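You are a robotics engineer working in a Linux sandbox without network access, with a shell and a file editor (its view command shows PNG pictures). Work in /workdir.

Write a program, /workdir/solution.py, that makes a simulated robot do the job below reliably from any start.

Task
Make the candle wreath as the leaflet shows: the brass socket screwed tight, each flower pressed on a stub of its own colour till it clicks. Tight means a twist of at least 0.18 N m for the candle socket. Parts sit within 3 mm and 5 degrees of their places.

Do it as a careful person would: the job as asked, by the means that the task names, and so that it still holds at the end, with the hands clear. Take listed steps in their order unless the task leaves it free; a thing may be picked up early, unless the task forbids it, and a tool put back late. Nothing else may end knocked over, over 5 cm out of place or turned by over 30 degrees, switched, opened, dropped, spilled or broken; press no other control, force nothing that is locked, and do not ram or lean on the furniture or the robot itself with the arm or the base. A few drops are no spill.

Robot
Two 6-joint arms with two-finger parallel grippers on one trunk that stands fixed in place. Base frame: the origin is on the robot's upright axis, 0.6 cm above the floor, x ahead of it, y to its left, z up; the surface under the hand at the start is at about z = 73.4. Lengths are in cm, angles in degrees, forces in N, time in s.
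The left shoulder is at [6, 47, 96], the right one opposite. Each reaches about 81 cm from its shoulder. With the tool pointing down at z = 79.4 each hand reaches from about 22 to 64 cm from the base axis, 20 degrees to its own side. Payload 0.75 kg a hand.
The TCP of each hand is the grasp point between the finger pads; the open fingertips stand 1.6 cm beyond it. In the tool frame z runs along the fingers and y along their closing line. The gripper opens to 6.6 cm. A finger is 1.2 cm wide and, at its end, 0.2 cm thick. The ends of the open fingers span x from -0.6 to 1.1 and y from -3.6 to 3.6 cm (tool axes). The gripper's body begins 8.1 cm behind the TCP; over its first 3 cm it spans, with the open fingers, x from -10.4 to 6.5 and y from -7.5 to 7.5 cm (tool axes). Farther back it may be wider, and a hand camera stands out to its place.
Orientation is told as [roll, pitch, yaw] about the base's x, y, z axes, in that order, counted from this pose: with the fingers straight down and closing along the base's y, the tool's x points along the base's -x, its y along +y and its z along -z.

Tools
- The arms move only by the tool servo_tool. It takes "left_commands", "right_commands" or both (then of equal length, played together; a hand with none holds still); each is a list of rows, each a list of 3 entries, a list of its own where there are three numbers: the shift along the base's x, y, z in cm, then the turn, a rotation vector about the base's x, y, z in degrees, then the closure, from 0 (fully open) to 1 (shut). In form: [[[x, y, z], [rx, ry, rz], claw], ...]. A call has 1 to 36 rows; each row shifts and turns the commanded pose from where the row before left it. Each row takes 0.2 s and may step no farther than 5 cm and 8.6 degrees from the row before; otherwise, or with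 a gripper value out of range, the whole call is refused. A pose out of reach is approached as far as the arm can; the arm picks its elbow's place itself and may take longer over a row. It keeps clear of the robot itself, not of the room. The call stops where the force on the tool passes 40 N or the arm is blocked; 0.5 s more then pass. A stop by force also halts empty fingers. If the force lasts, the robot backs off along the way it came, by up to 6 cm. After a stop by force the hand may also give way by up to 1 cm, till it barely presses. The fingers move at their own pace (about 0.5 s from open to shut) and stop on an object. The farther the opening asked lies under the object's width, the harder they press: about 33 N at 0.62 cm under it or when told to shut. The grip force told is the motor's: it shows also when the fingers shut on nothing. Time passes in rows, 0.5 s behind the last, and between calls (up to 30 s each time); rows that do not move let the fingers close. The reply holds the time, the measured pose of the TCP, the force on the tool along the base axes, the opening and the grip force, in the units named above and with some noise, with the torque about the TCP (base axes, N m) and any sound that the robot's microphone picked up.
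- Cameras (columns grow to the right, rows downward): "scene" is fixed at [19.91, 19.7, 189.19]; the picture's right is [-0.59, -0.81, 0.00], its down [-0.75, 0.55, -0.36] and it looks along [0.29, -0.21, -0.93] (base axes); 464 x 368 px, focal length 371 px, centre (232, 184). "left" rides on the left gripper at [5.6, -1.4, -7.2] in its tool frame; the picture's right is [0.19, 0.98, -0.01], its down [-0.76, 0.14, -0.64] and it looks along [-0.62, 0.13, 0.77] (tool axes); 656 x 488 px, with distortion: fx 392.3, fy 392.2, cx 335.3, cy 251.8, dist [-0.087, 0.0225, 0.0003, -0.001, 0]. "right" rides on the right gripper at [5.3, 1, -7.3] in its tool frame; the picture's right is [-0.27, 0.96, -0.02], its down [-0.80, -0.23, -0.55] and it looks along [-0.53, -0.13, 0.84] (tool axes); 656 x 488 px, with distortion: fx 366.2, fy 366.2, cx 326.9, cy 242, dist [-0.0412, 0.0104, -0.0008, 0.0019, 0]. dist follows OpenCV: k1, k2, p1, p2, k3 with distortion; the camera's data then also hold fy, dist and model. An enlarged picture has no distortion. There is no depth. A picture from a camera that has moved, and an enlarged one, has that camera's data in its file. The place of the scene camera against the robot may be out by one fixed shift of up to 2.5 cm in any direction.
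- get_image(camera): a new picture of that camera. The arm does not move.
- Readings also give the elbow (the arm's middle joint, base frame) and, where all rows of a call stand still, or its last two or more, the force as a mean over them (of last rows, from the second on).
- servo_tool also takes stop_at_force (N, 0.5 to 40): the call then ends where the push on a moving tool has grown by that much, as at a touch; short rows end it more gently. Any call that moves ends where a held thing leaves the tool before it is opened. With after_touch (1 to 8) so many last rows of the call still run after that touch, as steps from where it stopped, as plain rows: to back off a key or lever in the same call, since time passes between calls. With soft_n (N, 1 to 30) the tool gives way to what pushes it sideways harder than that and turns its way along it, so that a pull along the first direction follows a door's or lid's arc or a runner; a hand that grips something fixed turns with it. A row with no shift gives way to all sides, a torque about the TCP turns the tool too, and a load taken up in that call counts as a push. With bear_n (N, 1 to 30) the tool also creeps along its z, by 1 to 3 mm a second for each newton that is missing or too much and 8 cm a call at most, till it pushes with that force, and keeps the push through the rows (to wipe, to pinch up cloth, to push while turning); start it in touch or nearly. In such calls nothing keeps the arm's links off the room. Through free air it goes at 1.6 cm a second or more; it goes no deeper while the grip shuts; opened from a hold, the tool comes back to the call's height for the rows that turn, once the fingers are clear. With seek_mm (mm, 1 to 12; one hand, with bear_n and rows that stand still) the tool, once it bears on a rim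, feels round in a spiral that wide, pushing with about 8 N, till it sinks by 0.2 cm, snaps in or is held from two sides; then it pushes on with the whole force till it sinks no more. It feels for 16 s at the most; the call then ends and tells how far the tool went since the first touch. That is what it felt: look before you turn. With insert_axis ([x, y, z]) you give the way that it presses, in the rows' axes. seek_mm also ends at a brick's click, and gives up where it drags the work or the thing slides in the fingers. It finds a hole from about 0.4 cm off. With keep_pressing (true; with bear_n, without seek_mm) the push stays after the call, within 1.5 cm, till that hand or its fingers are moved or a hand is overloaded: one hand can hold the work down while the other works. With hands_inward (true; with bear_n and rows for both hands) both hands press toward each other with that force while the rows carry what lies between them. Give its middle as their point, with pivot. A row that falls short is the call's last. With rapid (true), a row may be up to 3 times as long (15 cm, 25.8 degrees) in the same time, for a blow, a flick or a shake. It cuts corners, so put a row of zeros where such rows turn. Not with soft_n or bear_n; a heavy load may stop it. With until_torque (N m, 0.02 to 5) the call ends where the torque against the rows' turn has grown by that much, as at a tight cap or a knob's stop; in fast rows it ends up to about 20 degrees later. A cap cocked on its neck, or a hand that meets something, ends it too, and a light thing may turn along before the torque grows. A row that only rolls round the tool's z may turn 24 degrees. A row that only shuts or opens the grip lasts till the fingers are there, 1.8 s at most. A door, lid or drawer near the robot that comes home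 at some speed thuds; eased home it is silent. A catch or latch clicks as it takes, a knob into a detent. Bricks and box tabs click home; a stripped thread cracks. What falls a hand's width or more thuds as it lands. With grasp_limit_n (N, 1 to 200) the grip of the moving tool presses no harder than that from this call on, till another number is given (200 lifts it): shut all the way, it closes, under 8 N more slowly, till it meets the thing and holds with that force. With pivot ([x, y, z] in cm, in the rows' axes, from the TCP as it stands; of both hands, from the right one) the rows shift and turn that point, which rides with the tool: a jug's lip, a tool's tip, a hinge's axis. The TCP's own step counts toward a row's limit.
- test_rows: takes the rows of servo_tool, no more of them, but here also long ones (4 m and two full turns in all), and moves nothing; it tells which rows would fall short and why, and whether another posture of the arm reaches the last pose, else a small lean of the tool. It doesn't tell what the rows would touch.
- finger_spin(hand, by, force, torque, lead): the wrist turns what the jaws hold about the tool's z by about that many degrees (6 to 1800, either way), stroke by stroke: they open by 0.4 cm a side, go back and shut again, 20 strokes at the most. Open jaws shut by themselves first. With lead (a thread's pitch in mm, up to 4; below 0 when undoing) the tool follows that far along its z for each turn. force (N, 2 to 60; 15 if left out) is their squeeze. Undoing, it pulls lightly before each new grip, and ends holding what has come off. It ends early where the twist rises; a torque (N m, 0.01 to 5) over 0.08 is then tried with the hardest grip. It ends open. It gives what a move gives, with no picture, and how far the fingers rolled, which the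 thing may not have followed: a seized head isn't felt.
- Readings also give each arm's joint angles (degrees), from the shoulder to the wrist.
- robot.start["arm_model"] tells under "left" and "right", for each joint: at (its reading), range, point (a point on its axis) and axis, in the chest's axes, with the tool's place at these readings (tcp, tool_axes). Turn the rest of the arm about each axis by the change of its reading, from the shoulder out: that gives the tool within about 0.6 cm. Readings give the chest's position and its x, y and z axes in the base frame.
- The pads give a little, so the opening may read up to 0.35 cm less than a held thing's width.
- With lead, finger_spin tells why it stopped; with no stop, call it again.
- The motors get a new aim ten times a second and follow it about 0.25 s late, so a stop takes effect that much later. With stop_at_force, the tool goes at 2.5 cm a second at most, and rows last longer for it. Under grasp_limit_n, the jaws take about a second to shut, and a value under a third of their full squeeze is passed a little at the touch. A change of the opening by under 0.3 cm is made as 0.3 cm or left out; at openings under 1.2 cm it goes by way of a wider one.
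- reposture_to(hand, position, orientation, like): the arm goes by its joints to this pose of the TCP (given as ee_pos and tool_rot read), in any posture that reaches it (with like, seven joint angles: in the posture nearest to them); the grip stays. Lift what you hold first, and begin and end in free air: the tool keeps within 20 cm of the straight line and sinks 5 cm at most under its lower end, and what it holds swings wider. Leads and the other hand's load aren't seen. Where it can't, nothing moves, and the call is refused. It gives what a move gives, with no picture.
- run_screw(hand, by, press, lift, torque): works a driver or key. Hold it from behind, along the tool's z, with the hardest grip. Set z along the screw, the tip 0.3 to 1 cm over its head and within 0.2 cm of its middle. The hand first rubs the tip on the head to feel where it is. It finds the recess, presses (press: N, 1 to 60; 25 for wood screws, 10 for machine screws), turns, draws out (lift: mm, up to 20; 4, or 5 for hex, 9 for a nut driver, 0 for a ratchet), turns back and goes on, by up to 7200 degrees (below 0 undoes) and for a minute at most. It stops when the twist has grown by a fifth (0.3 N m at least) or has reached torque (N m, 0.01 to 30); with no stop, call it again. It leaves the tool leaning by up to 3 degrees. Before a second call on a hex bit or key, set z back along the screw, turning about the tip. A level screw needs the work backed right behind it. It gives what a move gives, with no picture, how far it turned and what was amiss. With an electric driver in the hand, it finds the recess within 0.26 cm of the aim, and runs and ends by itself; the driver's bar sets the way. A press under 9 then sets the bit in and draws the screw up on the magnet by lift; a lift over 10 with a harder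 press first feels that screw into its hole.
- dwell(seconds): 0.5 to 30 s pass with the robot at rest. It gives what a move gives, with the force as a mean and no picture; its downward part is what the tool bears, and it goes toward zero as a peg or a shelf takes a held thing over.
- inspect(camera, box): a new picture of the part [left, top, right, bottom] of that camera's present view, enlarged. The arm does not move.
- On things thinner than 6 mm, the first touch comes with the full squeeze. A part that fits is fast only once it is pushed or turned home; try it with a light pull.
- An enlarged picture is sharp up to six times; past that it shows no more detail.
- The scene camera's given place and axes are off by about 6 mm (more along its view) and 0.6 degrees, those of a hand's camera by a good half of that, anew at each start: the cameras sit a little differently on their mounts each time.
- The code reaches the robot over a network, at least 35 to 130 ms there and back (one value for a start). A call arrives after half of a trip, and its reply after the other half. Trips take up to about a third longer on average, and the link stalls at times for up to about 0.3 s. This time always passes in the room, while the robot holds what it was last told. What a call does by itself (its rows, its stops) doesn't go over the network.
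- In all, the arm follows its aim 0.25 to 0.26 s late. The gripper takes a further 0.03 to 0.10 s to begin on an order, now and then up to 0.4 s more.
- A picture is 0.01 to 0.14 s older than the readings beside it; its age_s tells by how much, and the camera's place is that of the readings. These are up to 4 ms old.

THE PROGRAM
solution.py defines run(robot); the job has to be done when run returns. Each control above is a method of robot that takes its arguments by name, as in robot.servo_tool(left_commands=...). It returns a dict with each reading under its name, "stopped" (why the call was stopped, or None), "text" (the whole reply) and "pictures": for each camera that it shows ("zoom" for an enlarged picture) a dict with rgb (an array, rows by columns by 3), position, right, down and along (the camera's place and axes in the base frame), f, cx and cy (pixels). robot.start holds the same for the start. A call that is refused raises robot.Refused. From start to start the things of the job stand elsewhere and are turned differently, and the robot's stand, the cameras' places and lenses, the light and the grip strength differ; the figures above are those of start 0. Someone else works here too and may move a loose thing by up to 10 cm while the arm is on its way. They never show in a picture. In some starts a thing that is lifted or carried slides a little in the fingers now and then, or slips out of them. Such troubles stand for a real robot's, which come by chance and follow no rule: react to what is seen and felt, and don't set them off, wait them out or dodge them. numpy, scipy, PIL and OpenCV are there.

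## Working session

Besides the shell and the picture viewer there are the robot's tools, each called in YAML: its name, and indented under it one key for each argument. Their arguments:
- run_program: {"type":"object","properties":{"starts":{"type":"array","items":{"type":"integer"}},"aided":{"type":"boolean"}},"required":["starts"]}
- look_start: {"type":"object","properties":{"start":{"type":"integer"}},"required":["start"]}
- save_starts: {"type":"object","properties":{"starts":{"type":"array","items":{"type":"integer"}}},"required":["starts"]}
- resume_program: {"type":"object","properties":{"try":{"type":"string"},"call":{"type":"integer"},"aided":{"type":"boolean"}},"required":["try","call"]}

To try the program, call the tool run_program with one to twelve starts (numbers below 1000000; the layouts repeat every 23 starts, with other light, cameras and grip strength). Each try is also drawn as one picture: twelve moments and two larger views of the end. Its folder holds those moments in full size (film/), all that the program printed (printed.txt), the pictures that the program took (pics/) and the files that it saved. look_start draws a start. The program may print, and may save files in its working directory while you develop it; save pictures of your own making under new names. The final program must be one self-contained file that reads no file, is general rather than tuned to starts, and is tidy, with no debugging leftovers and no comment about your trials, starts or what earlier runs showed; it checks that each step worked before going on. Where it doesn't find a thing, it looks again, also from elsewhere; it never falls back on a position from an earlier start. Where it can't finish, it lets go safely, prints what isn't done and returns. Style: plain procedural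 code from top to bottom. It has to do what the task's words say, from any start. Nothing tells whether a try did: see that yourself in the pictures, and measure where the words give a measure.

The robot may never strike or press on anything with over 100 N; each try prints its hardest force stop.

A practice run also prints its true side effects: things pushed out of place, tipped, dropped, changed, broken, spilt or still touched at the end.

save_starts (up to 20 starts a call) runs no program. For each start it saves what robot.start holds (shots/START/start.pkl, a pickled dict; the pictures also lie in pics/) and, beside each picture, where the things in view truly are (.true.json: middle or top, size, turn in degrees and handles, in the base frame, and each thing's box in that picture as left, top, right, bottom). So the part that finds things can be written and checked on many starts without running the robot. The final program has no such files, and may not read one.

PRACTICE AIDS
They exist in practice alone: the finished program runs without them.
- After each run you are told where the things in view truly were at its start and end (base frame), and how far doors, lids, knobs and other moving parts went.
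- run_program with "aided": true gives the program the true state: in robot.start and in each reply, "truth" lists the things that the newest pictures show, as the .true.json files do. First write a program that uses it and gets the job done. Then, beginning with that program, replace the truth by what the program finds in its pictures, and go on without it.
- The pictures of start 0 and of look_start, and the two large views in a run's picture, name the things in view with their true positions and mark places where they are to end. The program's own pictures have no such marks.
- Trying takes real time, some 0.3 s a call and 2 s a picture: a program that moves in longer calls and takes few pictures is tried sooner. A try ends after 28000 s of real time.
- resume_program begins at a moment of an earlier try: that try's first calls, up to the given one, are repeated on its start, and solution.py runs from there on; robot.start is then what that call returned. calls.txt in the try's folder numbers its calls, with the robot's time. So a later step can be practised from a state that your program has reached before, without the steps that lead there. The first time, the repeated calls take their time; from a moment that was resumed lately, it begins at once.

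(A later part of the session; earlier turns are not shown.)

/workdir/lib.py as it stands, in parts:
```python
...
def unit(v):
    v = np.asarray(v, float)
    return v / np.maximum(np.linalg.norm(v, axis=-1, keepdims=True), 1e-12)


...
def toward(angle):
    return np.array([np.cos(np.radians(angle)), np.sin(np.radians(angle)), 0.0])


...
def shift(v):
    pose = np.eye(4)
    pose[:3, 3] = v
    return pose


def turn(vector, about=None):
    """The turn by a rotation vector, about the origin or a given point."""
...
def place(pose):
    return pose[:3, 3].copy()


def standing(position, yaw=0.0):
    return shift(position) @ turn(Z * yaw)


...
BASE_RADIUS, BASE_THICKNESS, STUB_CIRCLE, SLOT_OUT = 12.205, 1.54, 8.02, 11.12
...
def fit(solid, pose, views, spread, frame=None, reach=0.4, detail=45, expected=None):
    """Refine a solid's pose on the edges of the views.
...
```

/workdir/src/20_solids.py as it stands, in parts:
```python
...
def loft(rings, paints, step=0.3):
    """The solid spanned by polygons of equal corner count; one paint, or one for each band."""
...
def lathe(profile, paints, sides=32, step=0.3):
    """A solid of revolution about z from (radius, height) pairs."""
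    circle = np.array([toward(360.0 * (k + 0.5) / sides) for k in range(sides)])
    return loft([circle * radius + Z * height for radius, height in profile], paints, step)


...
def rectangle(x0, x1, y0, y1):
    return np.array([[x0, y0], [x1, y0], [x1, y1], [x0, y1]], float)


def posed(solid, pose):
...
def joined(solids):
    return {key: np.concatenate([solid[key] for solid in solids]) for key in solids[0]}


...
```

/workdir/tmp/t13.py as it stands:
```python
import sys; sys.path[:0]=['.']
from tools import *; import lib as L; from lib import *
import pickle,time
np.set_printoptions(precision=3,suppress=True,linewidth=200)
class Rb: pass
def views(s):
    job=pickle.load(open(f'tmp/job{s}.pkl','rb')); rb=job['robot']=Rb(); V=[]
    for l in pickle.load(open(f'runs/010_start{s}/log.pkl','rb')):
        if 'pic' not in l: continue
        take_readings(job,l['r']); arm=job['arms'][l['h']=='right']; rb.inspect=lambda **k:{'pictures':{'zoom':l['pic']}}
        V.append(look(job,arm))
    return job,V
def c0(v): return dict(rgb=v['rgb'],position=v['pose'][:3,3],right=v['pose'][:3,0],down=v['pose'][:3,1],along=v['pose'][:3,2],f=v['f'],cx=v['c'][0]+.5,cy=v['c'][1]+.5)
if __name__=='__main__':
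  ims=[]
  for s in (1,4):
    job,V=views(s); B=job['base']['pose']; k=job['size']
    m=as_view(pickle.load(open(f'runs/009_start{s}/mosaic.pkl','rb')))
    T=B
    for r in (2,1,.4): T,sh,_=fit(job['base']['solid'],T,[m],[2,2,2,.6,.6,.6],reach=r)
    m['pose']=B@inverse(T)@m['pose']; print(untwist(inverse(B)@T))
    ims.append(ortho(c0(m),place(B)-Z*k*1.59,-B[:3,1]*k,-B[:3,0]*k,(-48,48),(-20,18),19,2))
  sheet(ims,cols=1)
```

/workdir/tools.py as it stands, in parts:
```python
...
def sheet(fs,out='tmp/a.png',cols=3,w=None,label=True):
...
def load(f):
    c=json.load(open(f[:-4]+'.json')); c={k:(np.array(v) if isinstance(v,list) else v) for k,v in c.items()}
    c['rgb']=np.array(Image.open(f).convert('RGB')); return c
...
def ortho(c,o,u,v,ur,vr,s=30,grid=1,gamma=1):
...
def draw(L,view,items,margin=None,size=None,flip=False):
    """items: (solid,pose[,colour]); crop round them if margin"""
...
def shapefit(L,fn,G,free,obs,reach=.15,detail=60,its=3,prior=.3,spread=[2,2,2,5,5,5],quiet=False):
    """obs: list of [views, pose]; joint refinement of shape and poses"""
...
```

View /workdir/tmp/a.png

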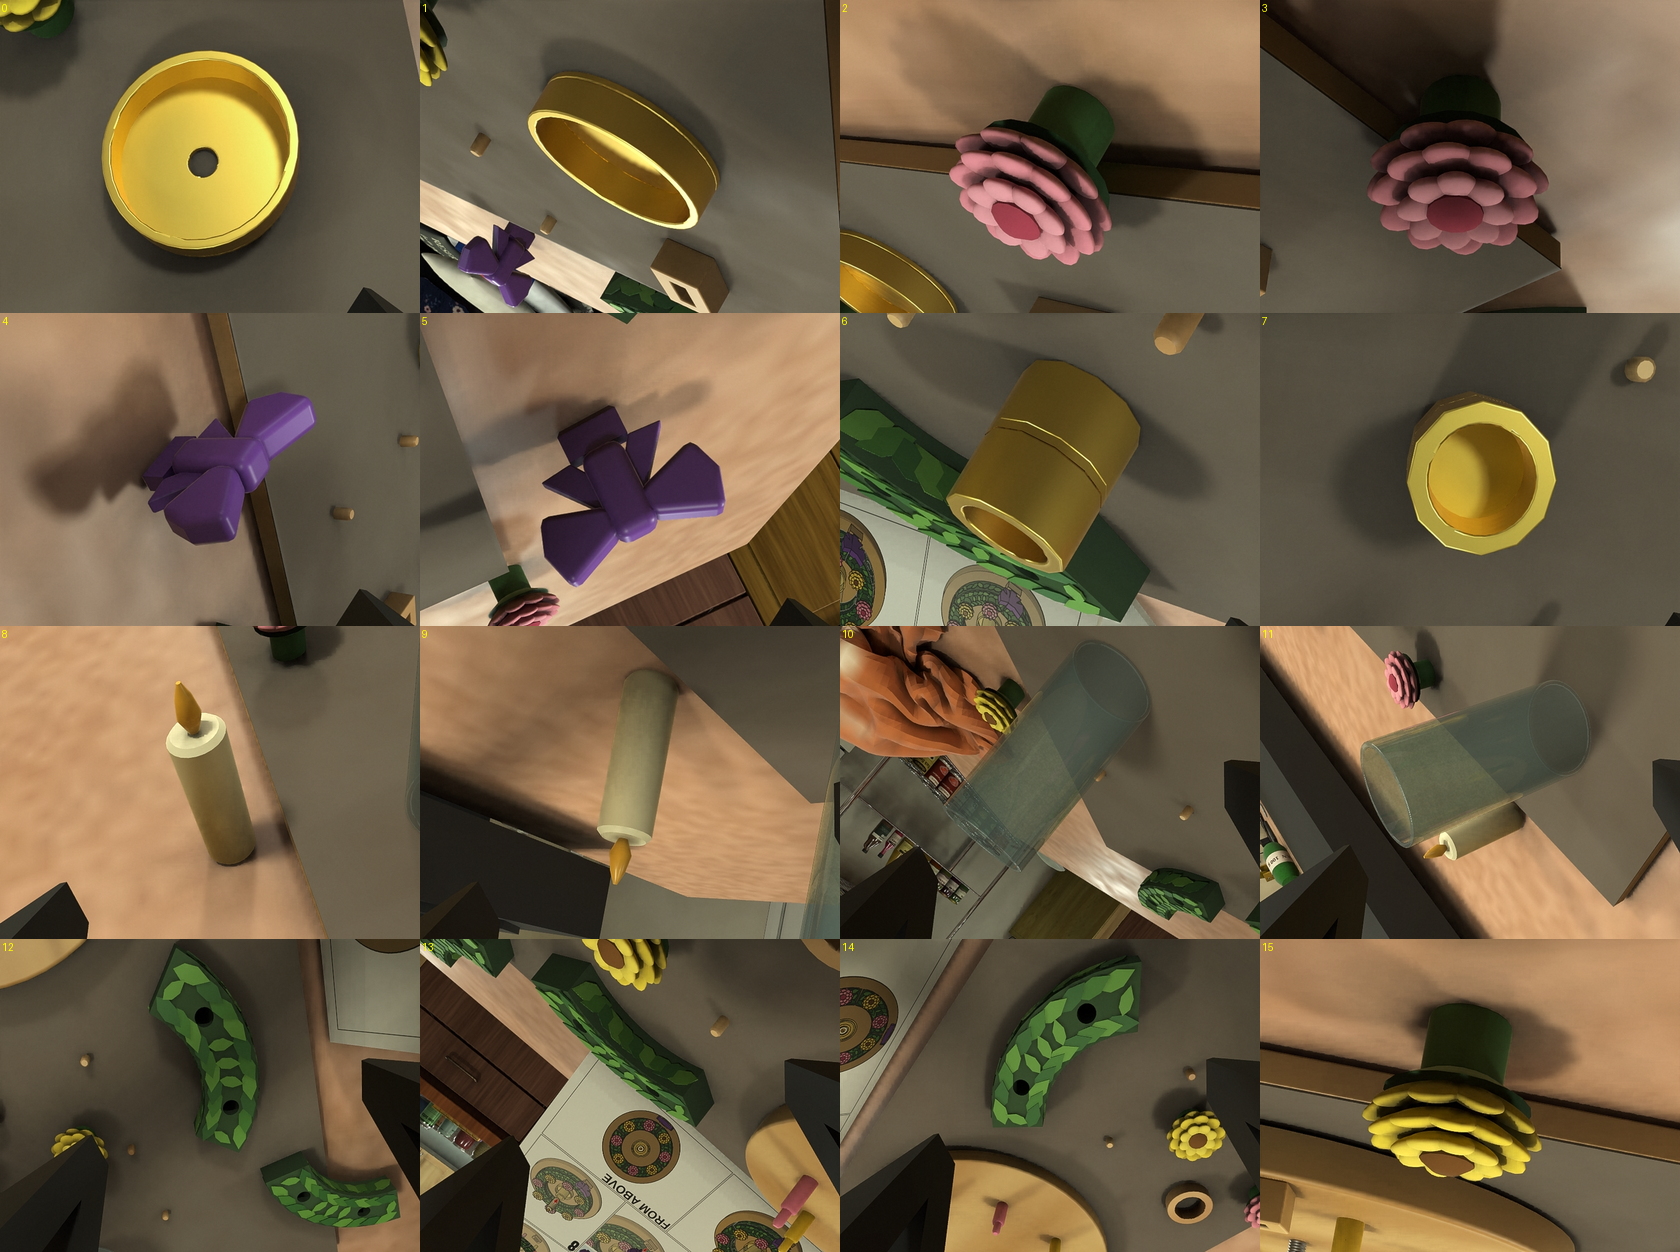

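View /workdir/tmp/b.png

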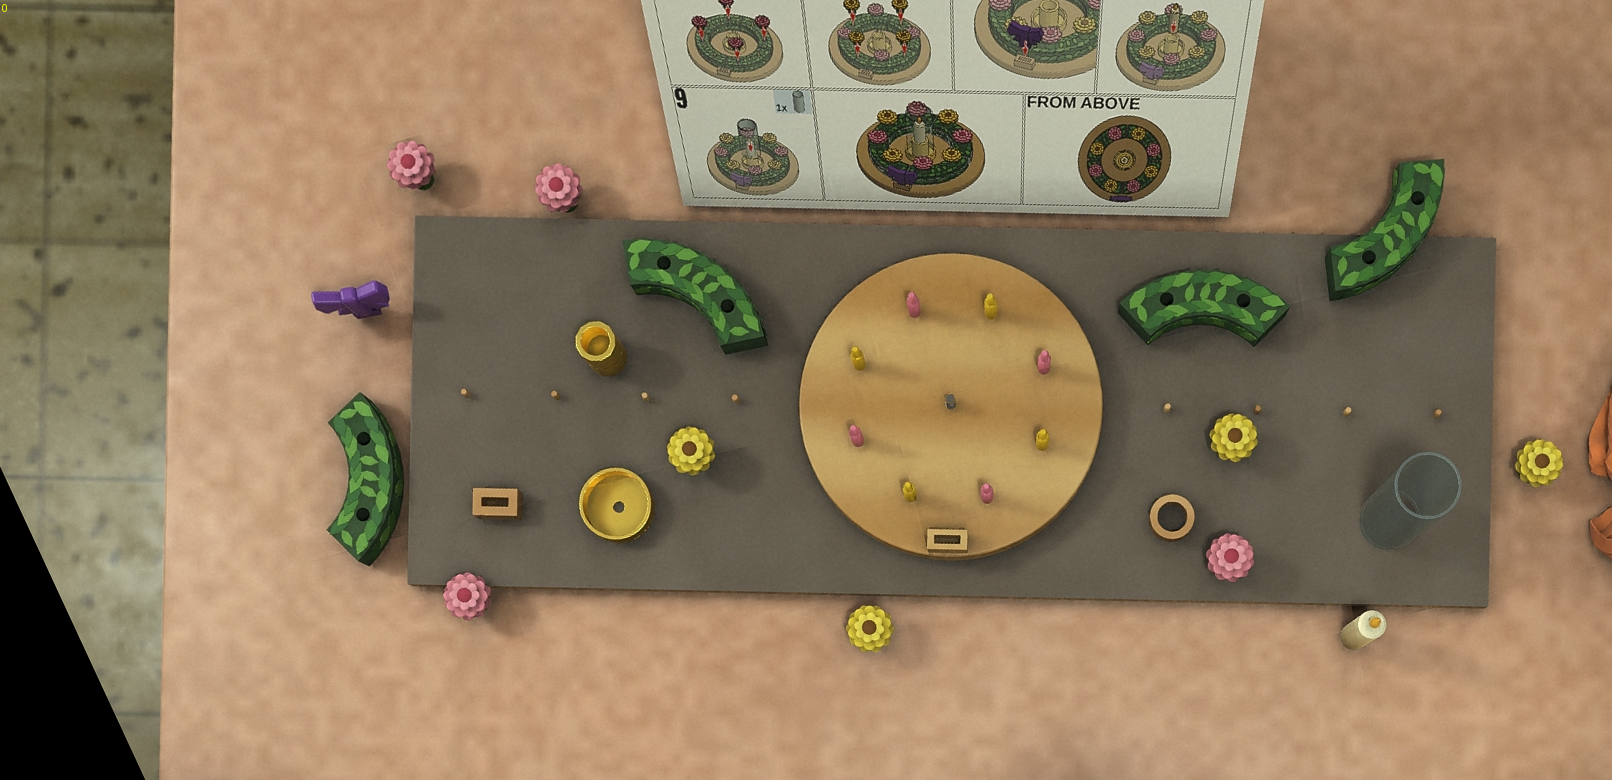

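```bash
cd /workdir && cat > tmp/t16.py <<'E'
import sys; sys.path[:0]=['.','tmp']
from t13 import *
job,m,truth,out=pickle.load(open('runs/014_start4/close.pkl','rb')); k=job['size']; zb=job['board']['pose'][2,3]
def side(i,z,ur,vr,s,u=None):
    n,c,v=out[i]; c=np.r_[c[:2],z]; u=unit(np.cross(c-place(v['pose']),Z)) if u is None else u
    return ortho(c0(v),c,u*k,-Z*k,ur,vr,s,.5,.55)
def top(i,z,ur,vr,s,yaw=0):
    n,c,v=out[i]; c=np.r_[c[:2],z]; return ortho(c0(v),c,toward(yaw)*k,-toward(yaw+90)*k,ur,vr,s,.5 if s>60 else 1,.6)
zt=zb-1.04*k
for t in truth: print(t)
sheet([side(17,zt,(-3.3,3.3),(-5.6,1),110,toward(-79)),top(15,zt+4*k,(-3.3,3.3),(-3.3,3.3),110,-79),out[18][2]['rgb'],out[19][2]['rgb']],cols=2,w=726)
E
python3 tmp/t16.py
```

```text
{'name': 'leafy arc', 'centre': [47.9, 34.1, 75.9], 'size': [12.9, 5.0, 2.1], 'yaw': 180.0, 'tilt': 0, 'foot_top_z': [74.9, 77.0]}
{'name': 'leafy arc', 'centre': [61.9, 8.6, 77.0], 'size': [12.9, 5.0, 2.1], 'yaw': -124.0, 'tilt': 0, 'foot_top_z': [75.9, 78.0]}
{'name': 'leafy arc', 'centre': [60.9, -29.9, 77.0], 'size': [12.9, 5.0, 2.1], 'yaw': -91.0, 'tilt': 0, 'foot_top_z': [75.9, 78.0]}
{'name': 'leafy arc', 'centre': [66.8, -43.9, 77.0], 'size': [12.9, 5.0, 2.1], 'yaw': 141.0, 'tilt': 0, 'foot_top_z': [75.9, 78.0]}
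{'name': 'brass drip ring', 'centre': [45.8, 14.6, 76.5], 'size': [5.5, 5.5, 1.2], 'yaw': -29.0, 'tilt': 0, 'foot_top_z': [75.9, 77.1]}
{'name': 'battery candle', 'centre': [36.4, -42.0, 78.6], 'size': [2.1, 2.1, 7.5], 'yaw': 36.0, 'tilt': 0, 'foot_top_z': [74.9, 82.4]}
{'name': 'clear chimney', 'centre': [45.2, -44.4, 80.9], 'size': [4.7, 4.7, 9.9], 'yaw': 90.0, 'tilt': 0, 'foot_top_z': [75.9, 85.8]}
{'name': 'purple bow', 'centre': [61.0, 34.3, 77.1], 'size': [5.7, 1.2, 4.4], 'yaw': -79.0, 'tilt': 0, 'foot_top_z': [74.9, 79.3]}
{'name': 'pink silk flower', 'centre': [41.7, -31.9, 77.4], 'size': [3.8, 3.7, 3.0], 'yaw': 80.0, 'tilt': 0, 'foot_top_z': [75.9, 78.9]}
{'name': 'yellow silk flower', 'centre': [36.5, -4.7, 76.4], 'size': [3.8, 3.7, 3.0], 'yaw': -54.0, 'tilt': 0, 'foot_top_z': [74.9, 77.9]}
{'name': 'pink silk flower', 'centre': [38.8, 25.8, 76.4], 'size': [3.8, 3.7, 3.0], 'yaw': 0.0, 'tilt': 0, 'foot_top_z': [74.9, 77.9]}
{'name': 'yellow silk flower', 'centre': [50.8, -32.1, 77.4], 'size': [3.8, 3.7, 3.0], 'yaw': 115.0, 'tilt': 0, 'foot_top_z': [75.9, 78.9]}
{'name': 'pink silk flower', 'centre': [71.4, 30.2, 76.4], 'size': [3.8, 3.7, 3.0], 'yaw': -136.0, 'tilt': 0, 'foot_top_z': [74.9, 77.9]}
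{'name': 'yellow silk flower', 'centre': [49.2, -55.5, 76.4], 'size': [3.8, 3.7, 3.0], 'yaw': 63.0, 'tilt': 0, 'foot_top_z': [74.9, 77.9]}
{'name': 'pink silk flower', 'centre': [69.7, 19.0, 76.4], 'size': [3.8, 3.7, 3.0], 'yaw': -22.0, 'tilt': 0, 'foot_top_z': [74.9, 77.9]}
{'name': 'yellow silk flower', 'centre': [49.6, 8.6, 77.4], 'size': [3.8, 3.7, 3.0], 'yaw': -30.0, 'tilt': 0, 'foot_top_z': [75.9, 78.9]}
```

View /workdir/tmp/a.png

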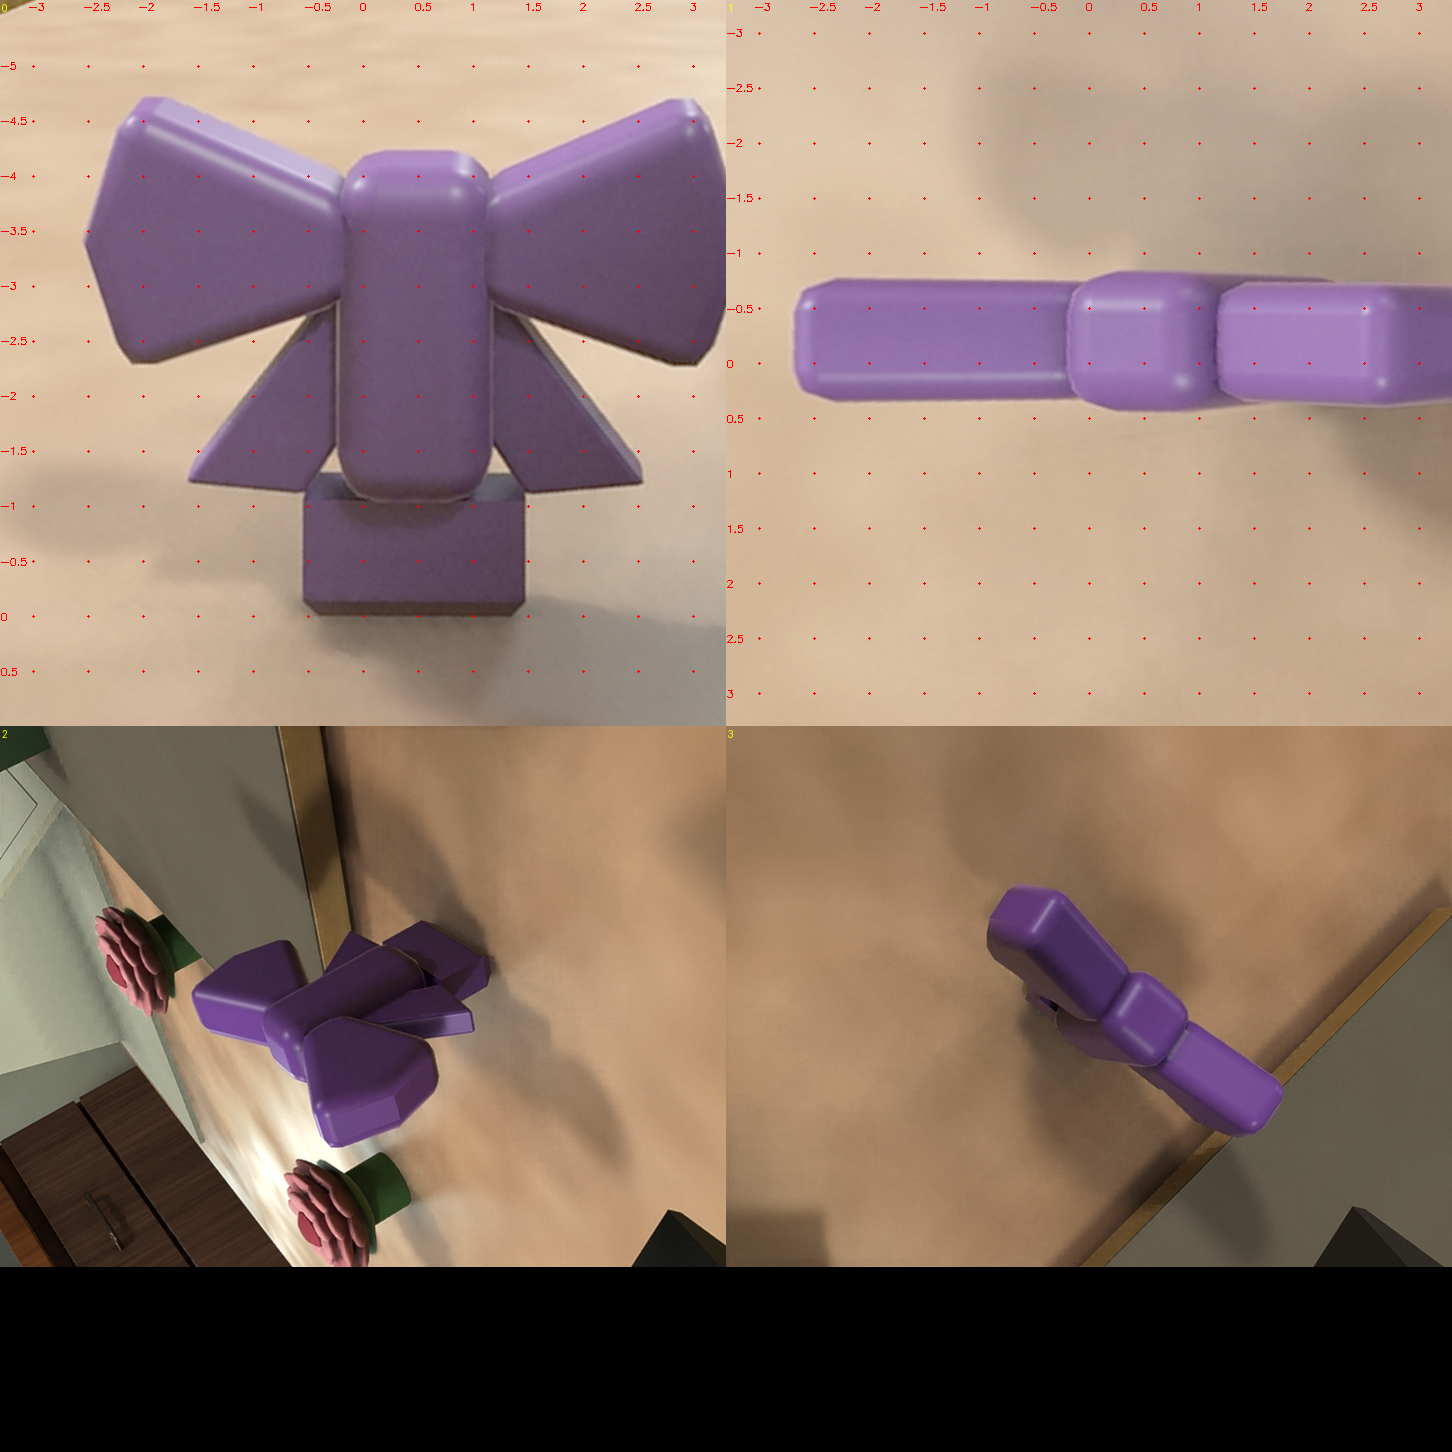

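```bash
cd /workdir && cat > tmp/t17.py <<'E'
import sys; sys.path[:0]=['.','tmp']
from t13 import *
def slab(corners,half,bevel,paint):
    c=np.array(corners,float); e=unit(np.roll(c,-1,0)-c); n=e[:,::-1]*[-1,1]; m=n+np.roll(n,1,0); inn=c+bevel*m/(m*n).sum(1)[:,None]
    mid=np.tile(c.mean(0),(len(c),1))
    rings=[(mid,-half),(inn,-half),(c,-half+bevel),(c,half-bevel),(inn,half),(mid,half)]
    return posed(loft([np.c_[p,[z]*len(c)] for p,z in rings],paint,.25),turn(X*90))
def bow(G):
    wing=slab([(.5,G['a']),(G['bx'],G['bz']),(G['cx'],G['cz']),(G['dx'],G['dz']),(.5,G['e'])],G['wt'],.13,'purple')
    tail=slab([(.5,G['t0']),(G['t1x'],G['t1z']),(G['t2x'],G['t2z']),(.5,G['t3'])],G['tt'],.02,'purple')
    knot=slab([(-G['kx']+.2,1.1),(G['kx']-.2,1.1),(G['kx'],1.35),(G['kx'],G['kz']-.25),(G['kx']-.2,G['kz']),(-G['kx']+.2,G['kz']),(-G['kx'],G['kz']-.25),(-G['kx'],1.35)],G['kt'],.2,'purple')
    tab=loft([np.c_[rectangle(-x,x,-y,y),[z]*4] for x,y,z in [(0,0,0),(G['ux']-.14,G['uy']-.12,0),(G['ux'],G['uy'],G['uc']),(G['ux'],G['uy'],G['uz']),(0,0,G['uz'])]],'purple',.2)
    return joined([knot,tab]+[posed(s,turn(Z*a)) for s in (wing,tail) for a in (0,180)])
def ring(G): return lathe([(G['hole'],G['fl']),(G['hole'],0),(G['R'],0),(G['R'],G['h']),(G['r'],G['h']),(G['r'],G['fl']),(G['hole'],G['fl']),(G['hole'],0)],'brass',40)
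def socket(G): return lathe([(0,0),(G['R'],0),(G['R'],G['h']),(G['r'],G['h']),(G['r'],G['fl']),(0,G['fl'])],'brass',12)
def candle(G): return lathe([(0,0),(G['R0'],0),(G['R'],G['h0']),(G['R'],G['h']),(G['r'],G['h2']),(G['f0'],G['h2']),(G['f1'],G['fh']),(G['f2'],G['top']),(0,G['top'])],'cream',32)
def chimney(G): return lathe([(G['r'],G['h']),(G['r'],0),(G['R'],0),(G['R'],G['h']),(G['r'],G['h']),(G['r'],0)],'glass',40)
def flower(G): return lathe([(0,0),(G['s0'],0),(G['s1'],G['sh']),(G['c'],G['ch']),(G['p1'],G['h1']),(G['p2'],G['h2']),(G['p3'],G['h3']),(G['d'],G['dh']),(.35,G['top']-.04),(0,G['top'])],['green']*3+['pink']*4+['other']*2,32)
def arc(G):
    A=np.linspace(-G['A'],G['A'],15); prof=np.array([(G['ri'],0),(G['ri'],G['hi']),(G['ti'],G['h']),(G['to'],G['h']),(G['ro'],G['ho']),(G['ro'],0)])
    rings=[prof[:,:1]*toward(a)+prof[:,1:]*Z for a in A]; rings=[np.tile(rings[0].mean(0),(6,1))]+rings+[np.tile(rings[-1].mean(0),(6,1))]
    hole=lathe([(G['hole']+.1,G['hh']),(G['hole'],G['hh']),(G['hole'],0),(G['hole']+.1,0)],'green',16,.1)
    return posed(joined([loft(rings,'green')]+[posed(hole,shift(toward(a)*STUB_CIRCLE)) for a in (-22.5,22.5)]),shift(-X*7.1))
M={'purple bow':(bow,dict(a=3.0,bx=2.6,bz=2.3,cx=3.0,cz=3.4,dx=2.6,dz=4.7,e=3.8,wt=.55,t0=1.9,t1x=1.0,t1z=1.15,t2x=2.05,t2z=1.25,t3=3.2,tt=.18,kx=.68,kz=4.15,kt=.62,ux=1.0,uy=.3,uc=.2,uz=1.2)),
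 'brass drip ring':(ring,dict(hole=.43,fl=.2,R=2.9,r=2.6,h=1.3)),'socket':(socket,dict(R=1.6,h=3.75,r=1.15,fl=1.8)),
 'battery candle':(candle,dict(R0=1.0,h0=.15,R=1.1,h=6.05,r=.9,h2=6.3,f0=.25,f1=.43,fh=6.85,f2=.08,top=8.0)),'clear chimney':(chimney,dict(r=2.33,R=2.5,h=10.5)),
 'flower':(flower,dict(s0=.9,s1=.9,sh=1.3,c=1.6,ch=1.7,p1=1.97,h1=2.2,p2=1.75,h2=2.65,p3=1.2,h3=3.0,d=.63,dh=3.02,top=3.2)),
 'leafy arc':(arc,dict(A=44.5,ri=6.2,ro=9.8,hi=1.6,ho=1.6,ti=6.8,to=9.2,h=2.15,hh=2.2,hole=.55))}
if __name__=='__main__':
  D=[pickle.load(open(f'runs/014_start{s}/close.pkl','rb')) for s in (4,7)]; ims=[]
  for name in M:
    if not any(a in name for a in sys.argv[1:]): continue
    fn,G=M[name]; obs=[]
    for job,m,truth,out in D:
        k=job['size']
        for nm in sorted({o[0] for o in out if name in o[0]}):
            V=[dict(o[2]) for o in out if o[0]==nm]; c=[o[1] for o in out if o[0]==nm][0]
            t=[t for t in truth if np.allclose(t['centre'],c)]; t=t[0] if t else dict(yaw=0,tilt=0,foot_top_z=[job['board']['pose'][2,3]])
            if t['tilt']>1: continue
            for v in V: v['pose']=v['pose'].copy(); v['pose'][:3,3]/=k
            best=None
            for y in ((0,180) if 'arc' in nm else (0,10,20) if nm=='socket' else (0,)):
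                P=standing(np.r_[c[:2],t['foot_top_z'][0]]/k,t['yaw']+y)
                P,sh,_=fit(fn(G),P,V,[1,1,.3,0,0,5],reach=.8)
                if best is None or sh.mean()>best[1]: best=(P,sh.mean())
            obs.append([V,best[0]]); print(nm,best[1],place(best[0])[2]-job['board']['pose'][2,3]/k)
    G=shapefit(L,fn,G,list(G),obs,reach=.2,its=2,spread=[2,2,2,0,0,5],quiet=True,prior=.1)
    G=shapefit(L,fn,G,list(G),obs,reach=.08,its=3,spread=[2,2,2,0,0,5],prior=.1)
    print([o[1][2,3] for o in obs],[d[0]['board']['pose'][2,3]/d[0]['size'] for d in D])
    ims+=[draw(L,obs[j][0][i],[(fn(G),obs[j][1])],.3,420) for j,i in ((0,1),(0,3),(-1,2),(-1,5))]
  sheet(ims,cols=4)
E
time python3 tmp/t17.py bow ring socket candle
```

```text
purple bow 0.3419399139107052 -1.1132652064798378
purple bow 0.34799332352132273 -1.12182274581167
share 0.642 a=2.940 bx=2.550 bz=2.269 cx=2.996 cz=3.426 dx=2.554 dz=4.623 e=3.751 wt=0.518 t0=1.924 t1x=1.011 t1z=1.166 t2x=2.092 t2z=1.238 t3=3.100 tt=0.271 kx=0.691 kz=4.078 kt=0.603 ux=1.016 uy=0.316 uc=0.184 uz=1.100
share 0.640 a=2.945 bx=2.549 bz=2.269 cx=2.995 cz=3.442 dx=2.550 dz=4.625 e=3.756 wt=0.517 t0=1.931 t1x=1.015 t1z=1.170 t2x=2.104 t2z=1.242 t3=3.070 tt=0.272 kx=0.694 kz=4.081 kt=0.602 ux=1.018 uy=0.316 uc=0.187 uz=1.104
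share 0.640 a=2.946 bx=2.551 bz=2.270 cx=2.994 cz=3.453 dx=2.548 dz=4.626 e=3.758 wt=0.517 t0=1.934 t1x=1.018 t1z=1.173 t2x=2.109 t2z=1.247 t3=3.064 tt=0.272 kx=0.695 kz=4.083 kt=0.602 ux=1.019 uy=0.316 uc=0.189 uz=1.106
[np.float64(79.2121041441555), np.float64(79.1504614588804)] [np.float64(80.27194325239473), np.float64(80.26796614639103)]
brass drip ring 0.5186950670747621 0.06985686733817431
brass drip ring 0.5905950993508636 0.044120178044494196
share 0.779 hole=0.472 fl=0.009 R=2.905 r=2.640 h=1.096
share 0.778 hole=0.471 fl=0.009 R=2.906 r=2.640 h=1.096
share 0.779 hole=0.471 fl=0.007 R=2.905 r=2.640 h=1.095
[np.float64(80.53042220176746), np.float64(80.51205796480087)] [np.float64(80.27194325239473), np.float64(80.26796614639103)]
socket 0.5644198078096776 -0.07344663506391669
share 0.792 R=1.600 h=3.584 r=1.188 fl=1.758
share 0.794 R=1.599 h=3.585 r=1.188 fl=1.763
share 0.794 R=1.598 h=3.585 r=1.188 fl=1.764
[np.float64(80.3631134285334)] [np.float64(80.27194325239473), np.float64(80.26796614639103)]
battery candle 0.6451049485511008 -1.1518451934735623
battery candle 0.6617720828051118 -1.1370255288399136
share 0.736 R0=0.963 h0=0.233 R=1.106 h=6.084 r=0.922 h2=6.307 f0=0.201 f1=0.457 fh=6.924 f2=0.112 top=8.117
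share 0.741 R0=0.947 h0=0.254 R=1.106 h=6.095 r=0.922 h2=6.319 f0=0.200 f1=0.457 fh=6.934 f2=0.113 top=8.129
share 0.742 R0=0.942 h0=0.255 R=1.105 h=6.100 r=0.918 h2=6.324 f0=0.199 f1=0.456 fh=6.937 f2=0.115 top=8.136
[np.float64(79.06901345482864), np.float64(79.07771513984089)] [np.float64(80.27194325239473), np.float64(80.26796614639103)]
real	0m6.258s
user	0m7.880s
sys	0m0.227s
```

View /workdir/tmp/a.png

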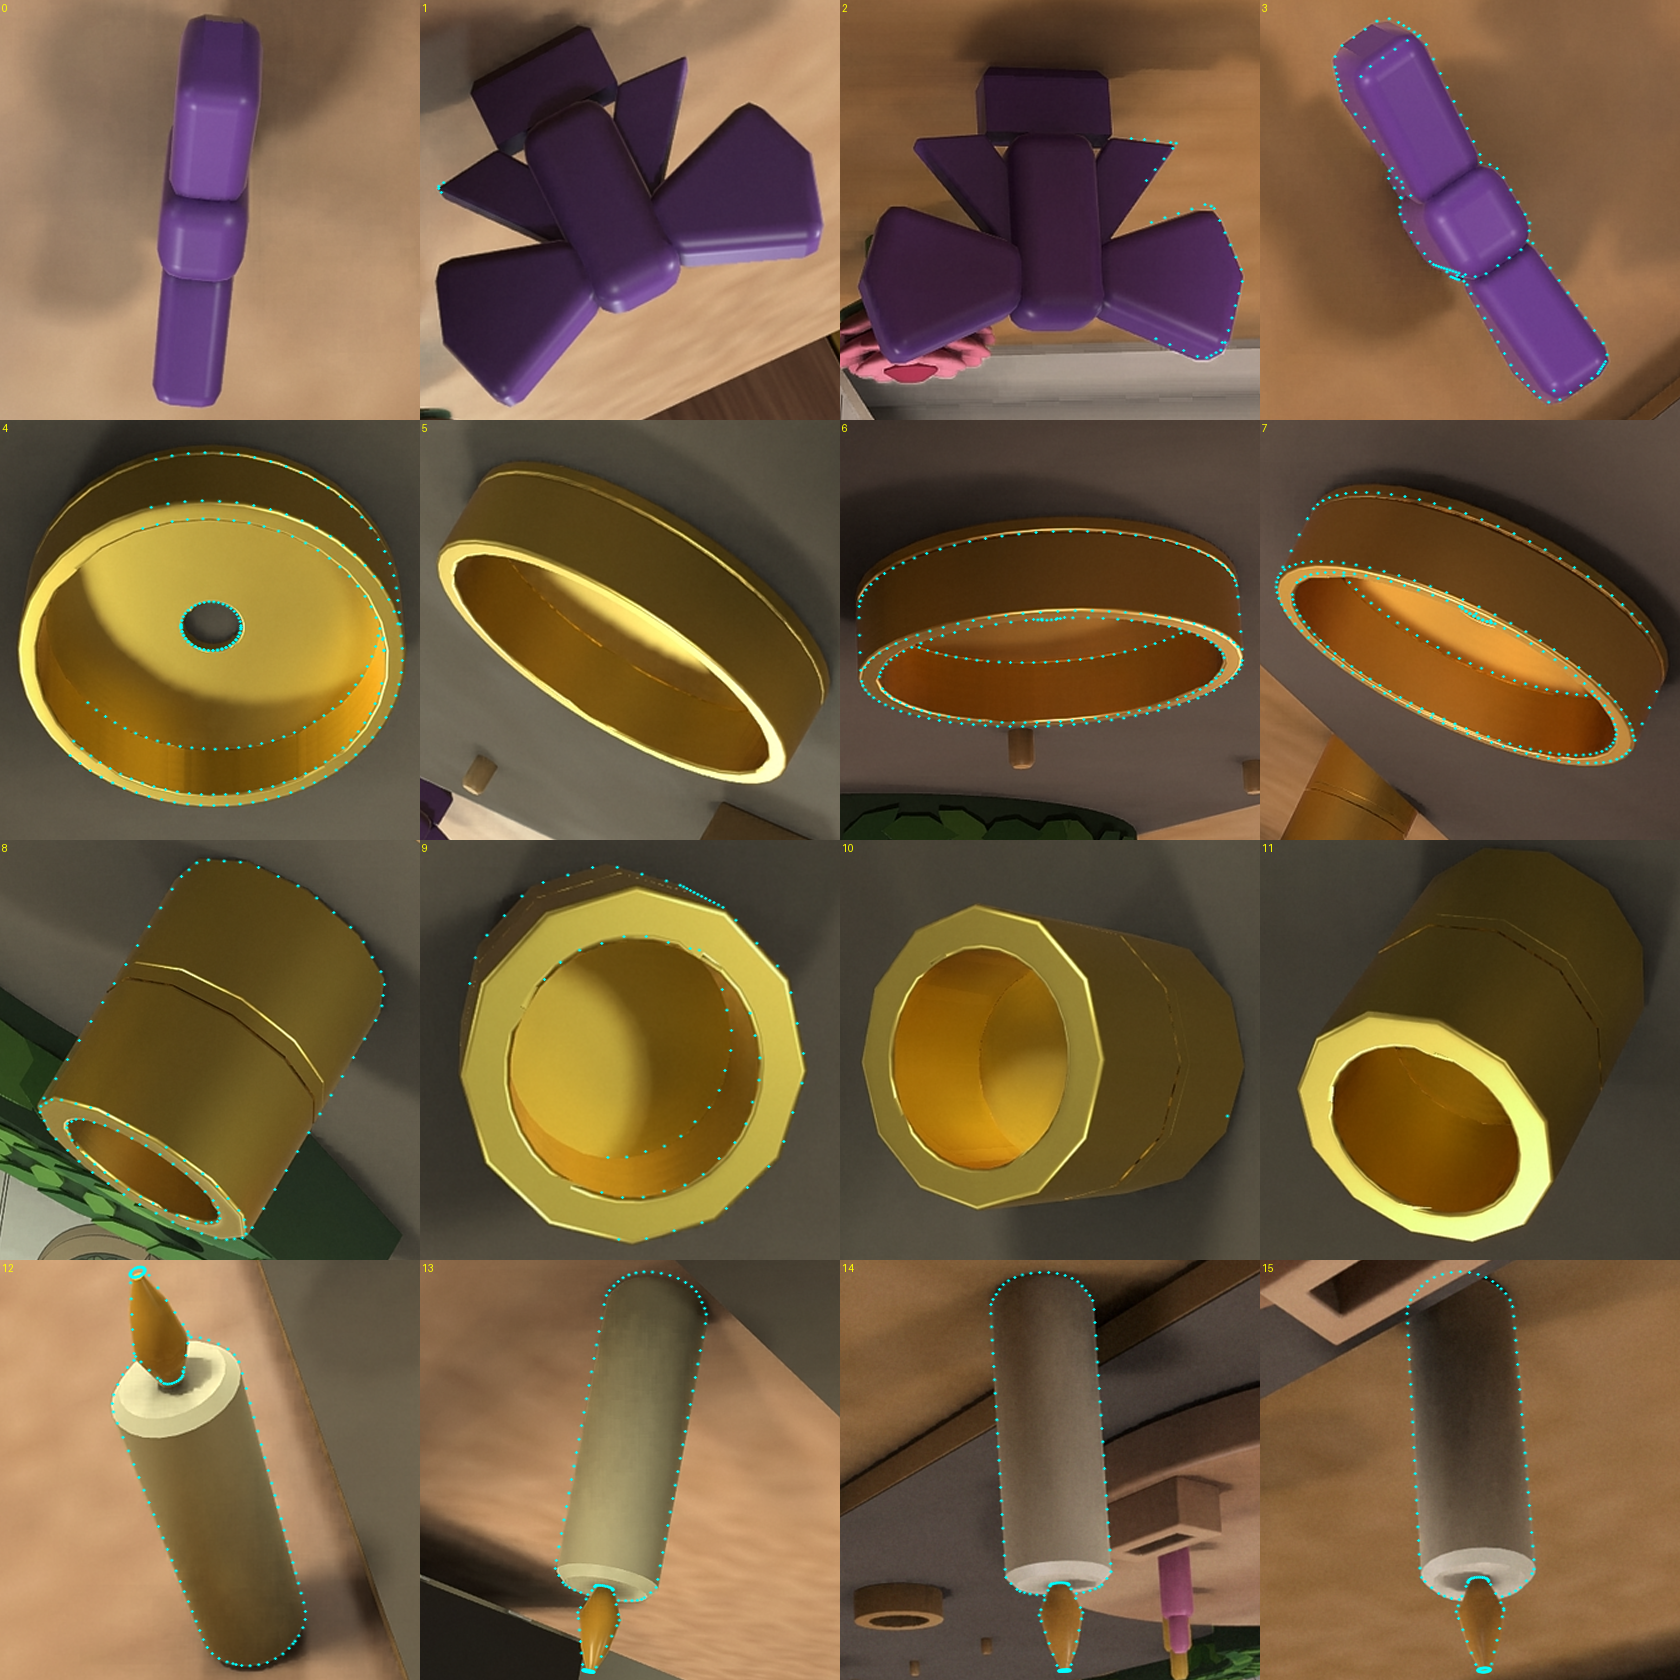

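```bash
cd /workdir && python3 - <<'E'
s=open('tmp/t17.py').read()
s=s.replace("v['pose'][:3,3]/=k","v['pose'][:3,3]/=k; v['screens']=v['screens']/k")
s=s.replace("(G['R'],0),(G['R'],G['h']),(G['r'],G['h']),(G['r'],G['fl']),(G['hole'],G['fl']),(G['hole'],0)],'brass',40)","(G['R'],0),(G['R'],G['seam']),(G['R'],G['h']),(G['r'],G['h']),(G['r'],G['fl']),(G['hole'],G['fl']),(G['hole'],0)],['other']*3+['brass']*5,40)").replace("hole=.43,fl=.2","hole=.47,seam=.2,fl=.2")
s=s.replace("(G['R'],0),(G['R'],G['h']),(G['r'],G['h']),(G['r'],G['fl']),(0,G['fl'])],'brass',12)","(G['R'],0),(G['R'],G['seam']),(G['R'],G['h']),(G['r'],G['h']),(G['r'],G['fl']),(0,G['fl'])],['other']*2+['brass']*4,12)").replace("h=3.75,r=1.15","h=3.68,seam=1.85,r=1.18")
open('tmp/t17.py','w').write(s)
E
python3 tmp/t17.py bow ring socket candle | grep -v '^share' -B1; python3 tmp/t17.py chimney flower arc
```

```text
purple bow 0.4965491895011175 -1.0904658603343478
purple bow 0.47179040216245477 -1.1108254186335813
--
share 0.637 a=2.905 bx=2.559 bz=2.264 cx=3.006 cz=3.362 dx=2.564 dz=4.600 e=3.751 wt=0.513 t0=1.873 t1x=1.019 t1z=1.133 t2x=2.072 t2z=1.196 t3=3.139 tt=0.272 kx=0.680 kz=4.051 kt=0.598 ux=1.005 uy=0.313 uc=0.132 uz=1.083
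[np.float64(79.26157751074068), np.float64(79.21490557947686)] [np.float64(80.27194325239473), np.float64(80.26796614639103)]
brass drip ring 0.671333903724947 0.06402117877100011
brass drip ring 0.7072220067719773 0.048588225668964924
--
share 0.796 hole=0.471 seam=0.001 fl=0.006 R=2.908 r=2.639 h=1.094
[np.float64(80.53331558433709), np.float64(80.51497019510835)] [np.float64(80.27194325239473), np.float64(80.26796614639103)]
socket 0.6394388077954626 0.004883563719999984
--
share 0.756 R=1.601 h=3.585 seam=1.809 r=1.194 fl=1.762
[np.float64(80.35962366202939)] [np.float64(80.27194325239473), np.float64(80.26796614639103)]
battery candle 0.6345915654390597 -1.1505091103734344
battery candle 0.6599032261314558 -1.137987716584064
--
share 0.739 R0=0.942 h0=0.257 R=1.107 h=6.104 r=0.912 h2=6.329 f0=0.204 f1=0.458 fh=6.949 f2=0.110 top=8.139
[np.float64(79.06733556198773), np.float64(79.07932697181656)] [np.float64(80.27194325239473), np.float64(80.26796614639103)]
clear chimney 0.5655655629308746 -0.020153981842497615
clear chimney 0.4169178056072519 -0.037263162643768055
share 0.526 r=2.264 R=2.501 h=10.407
share 0.527 r=2.265 R=2.499 h=10.411
share 0.528 r=2.266 R=2.501 h=10.412
[np.float64(80.34477960979682), np.float64(80.31343721967784)] [np.float64(80.27194325239473), np.float64(80.26796614639103)]
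pink silk flower 0.3899171176181609 -0.9928839144592132
yellow silk flower 0.44958774511957883 -1.053756037405833
yellow silk flower 0.3491193848457184 -0.04372404921814166
share 0.524 s0=0.881 s1=0.930 sh=1.337 c=1.592 ch=1.710 p1=1.730 h1=2.234 p2=1.805 h2=2.653 p3=1.322 h3=2.965 d=0.616 dh=3.006 top=3.253
share 0.536 s0=0.884 s1=0.923 sh=1.331 c=1.588 ch=1.706 p1=1.692 h1=2.228 p2=1.792 h2=2.709 p3=1.323 h3=2.963 d=0.616 dh=3.005 top=3.251
share 0.549 s0=0.883 s1=0.919 sh=1.326 c=1.575 ch=1.696 p1=1.681 h1=2.231 p2=1.783 h2=2.741 p3=1.312 h3=2.964 d=0.617 dh=3.006 top=3.252
[np.float64(79.25464199058057), np.float64(79.20484223184648), np.float64(80.20951590416473)] [np.float64(80.27194325239473), np.float64(80.26796614639103)]
leafy arc 0.08874174289468002 0.23784816586638158
leafy arc 0.10086382863119316 0.28581279901938217
share 0.096 A=44.595 ri=6.285 ro=9.835 hi=1.470 ho=1.798 ti=6.946 to=9.212 h=2.124 hh=2.091 hole=0.632
share 0.095 A=44.622 ri=6.317 ro=9.828 hi=1.507 ho=1.848 ti=6.967 to=9.210 h=2.146 hh=2.050 hole=0.639
share 0.097 A=44.627 ri=6.312 ro=9.819 hi=1.482 ho=1.886 ti=6.990 to=9.194 h=2.150 hh=2.076 hole=0.641
[np.float64(80.52356501064884), np.float64(80.5919053419081)] [np.float64(80.27194325239473), np.float64(80.26796614639103)]
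```

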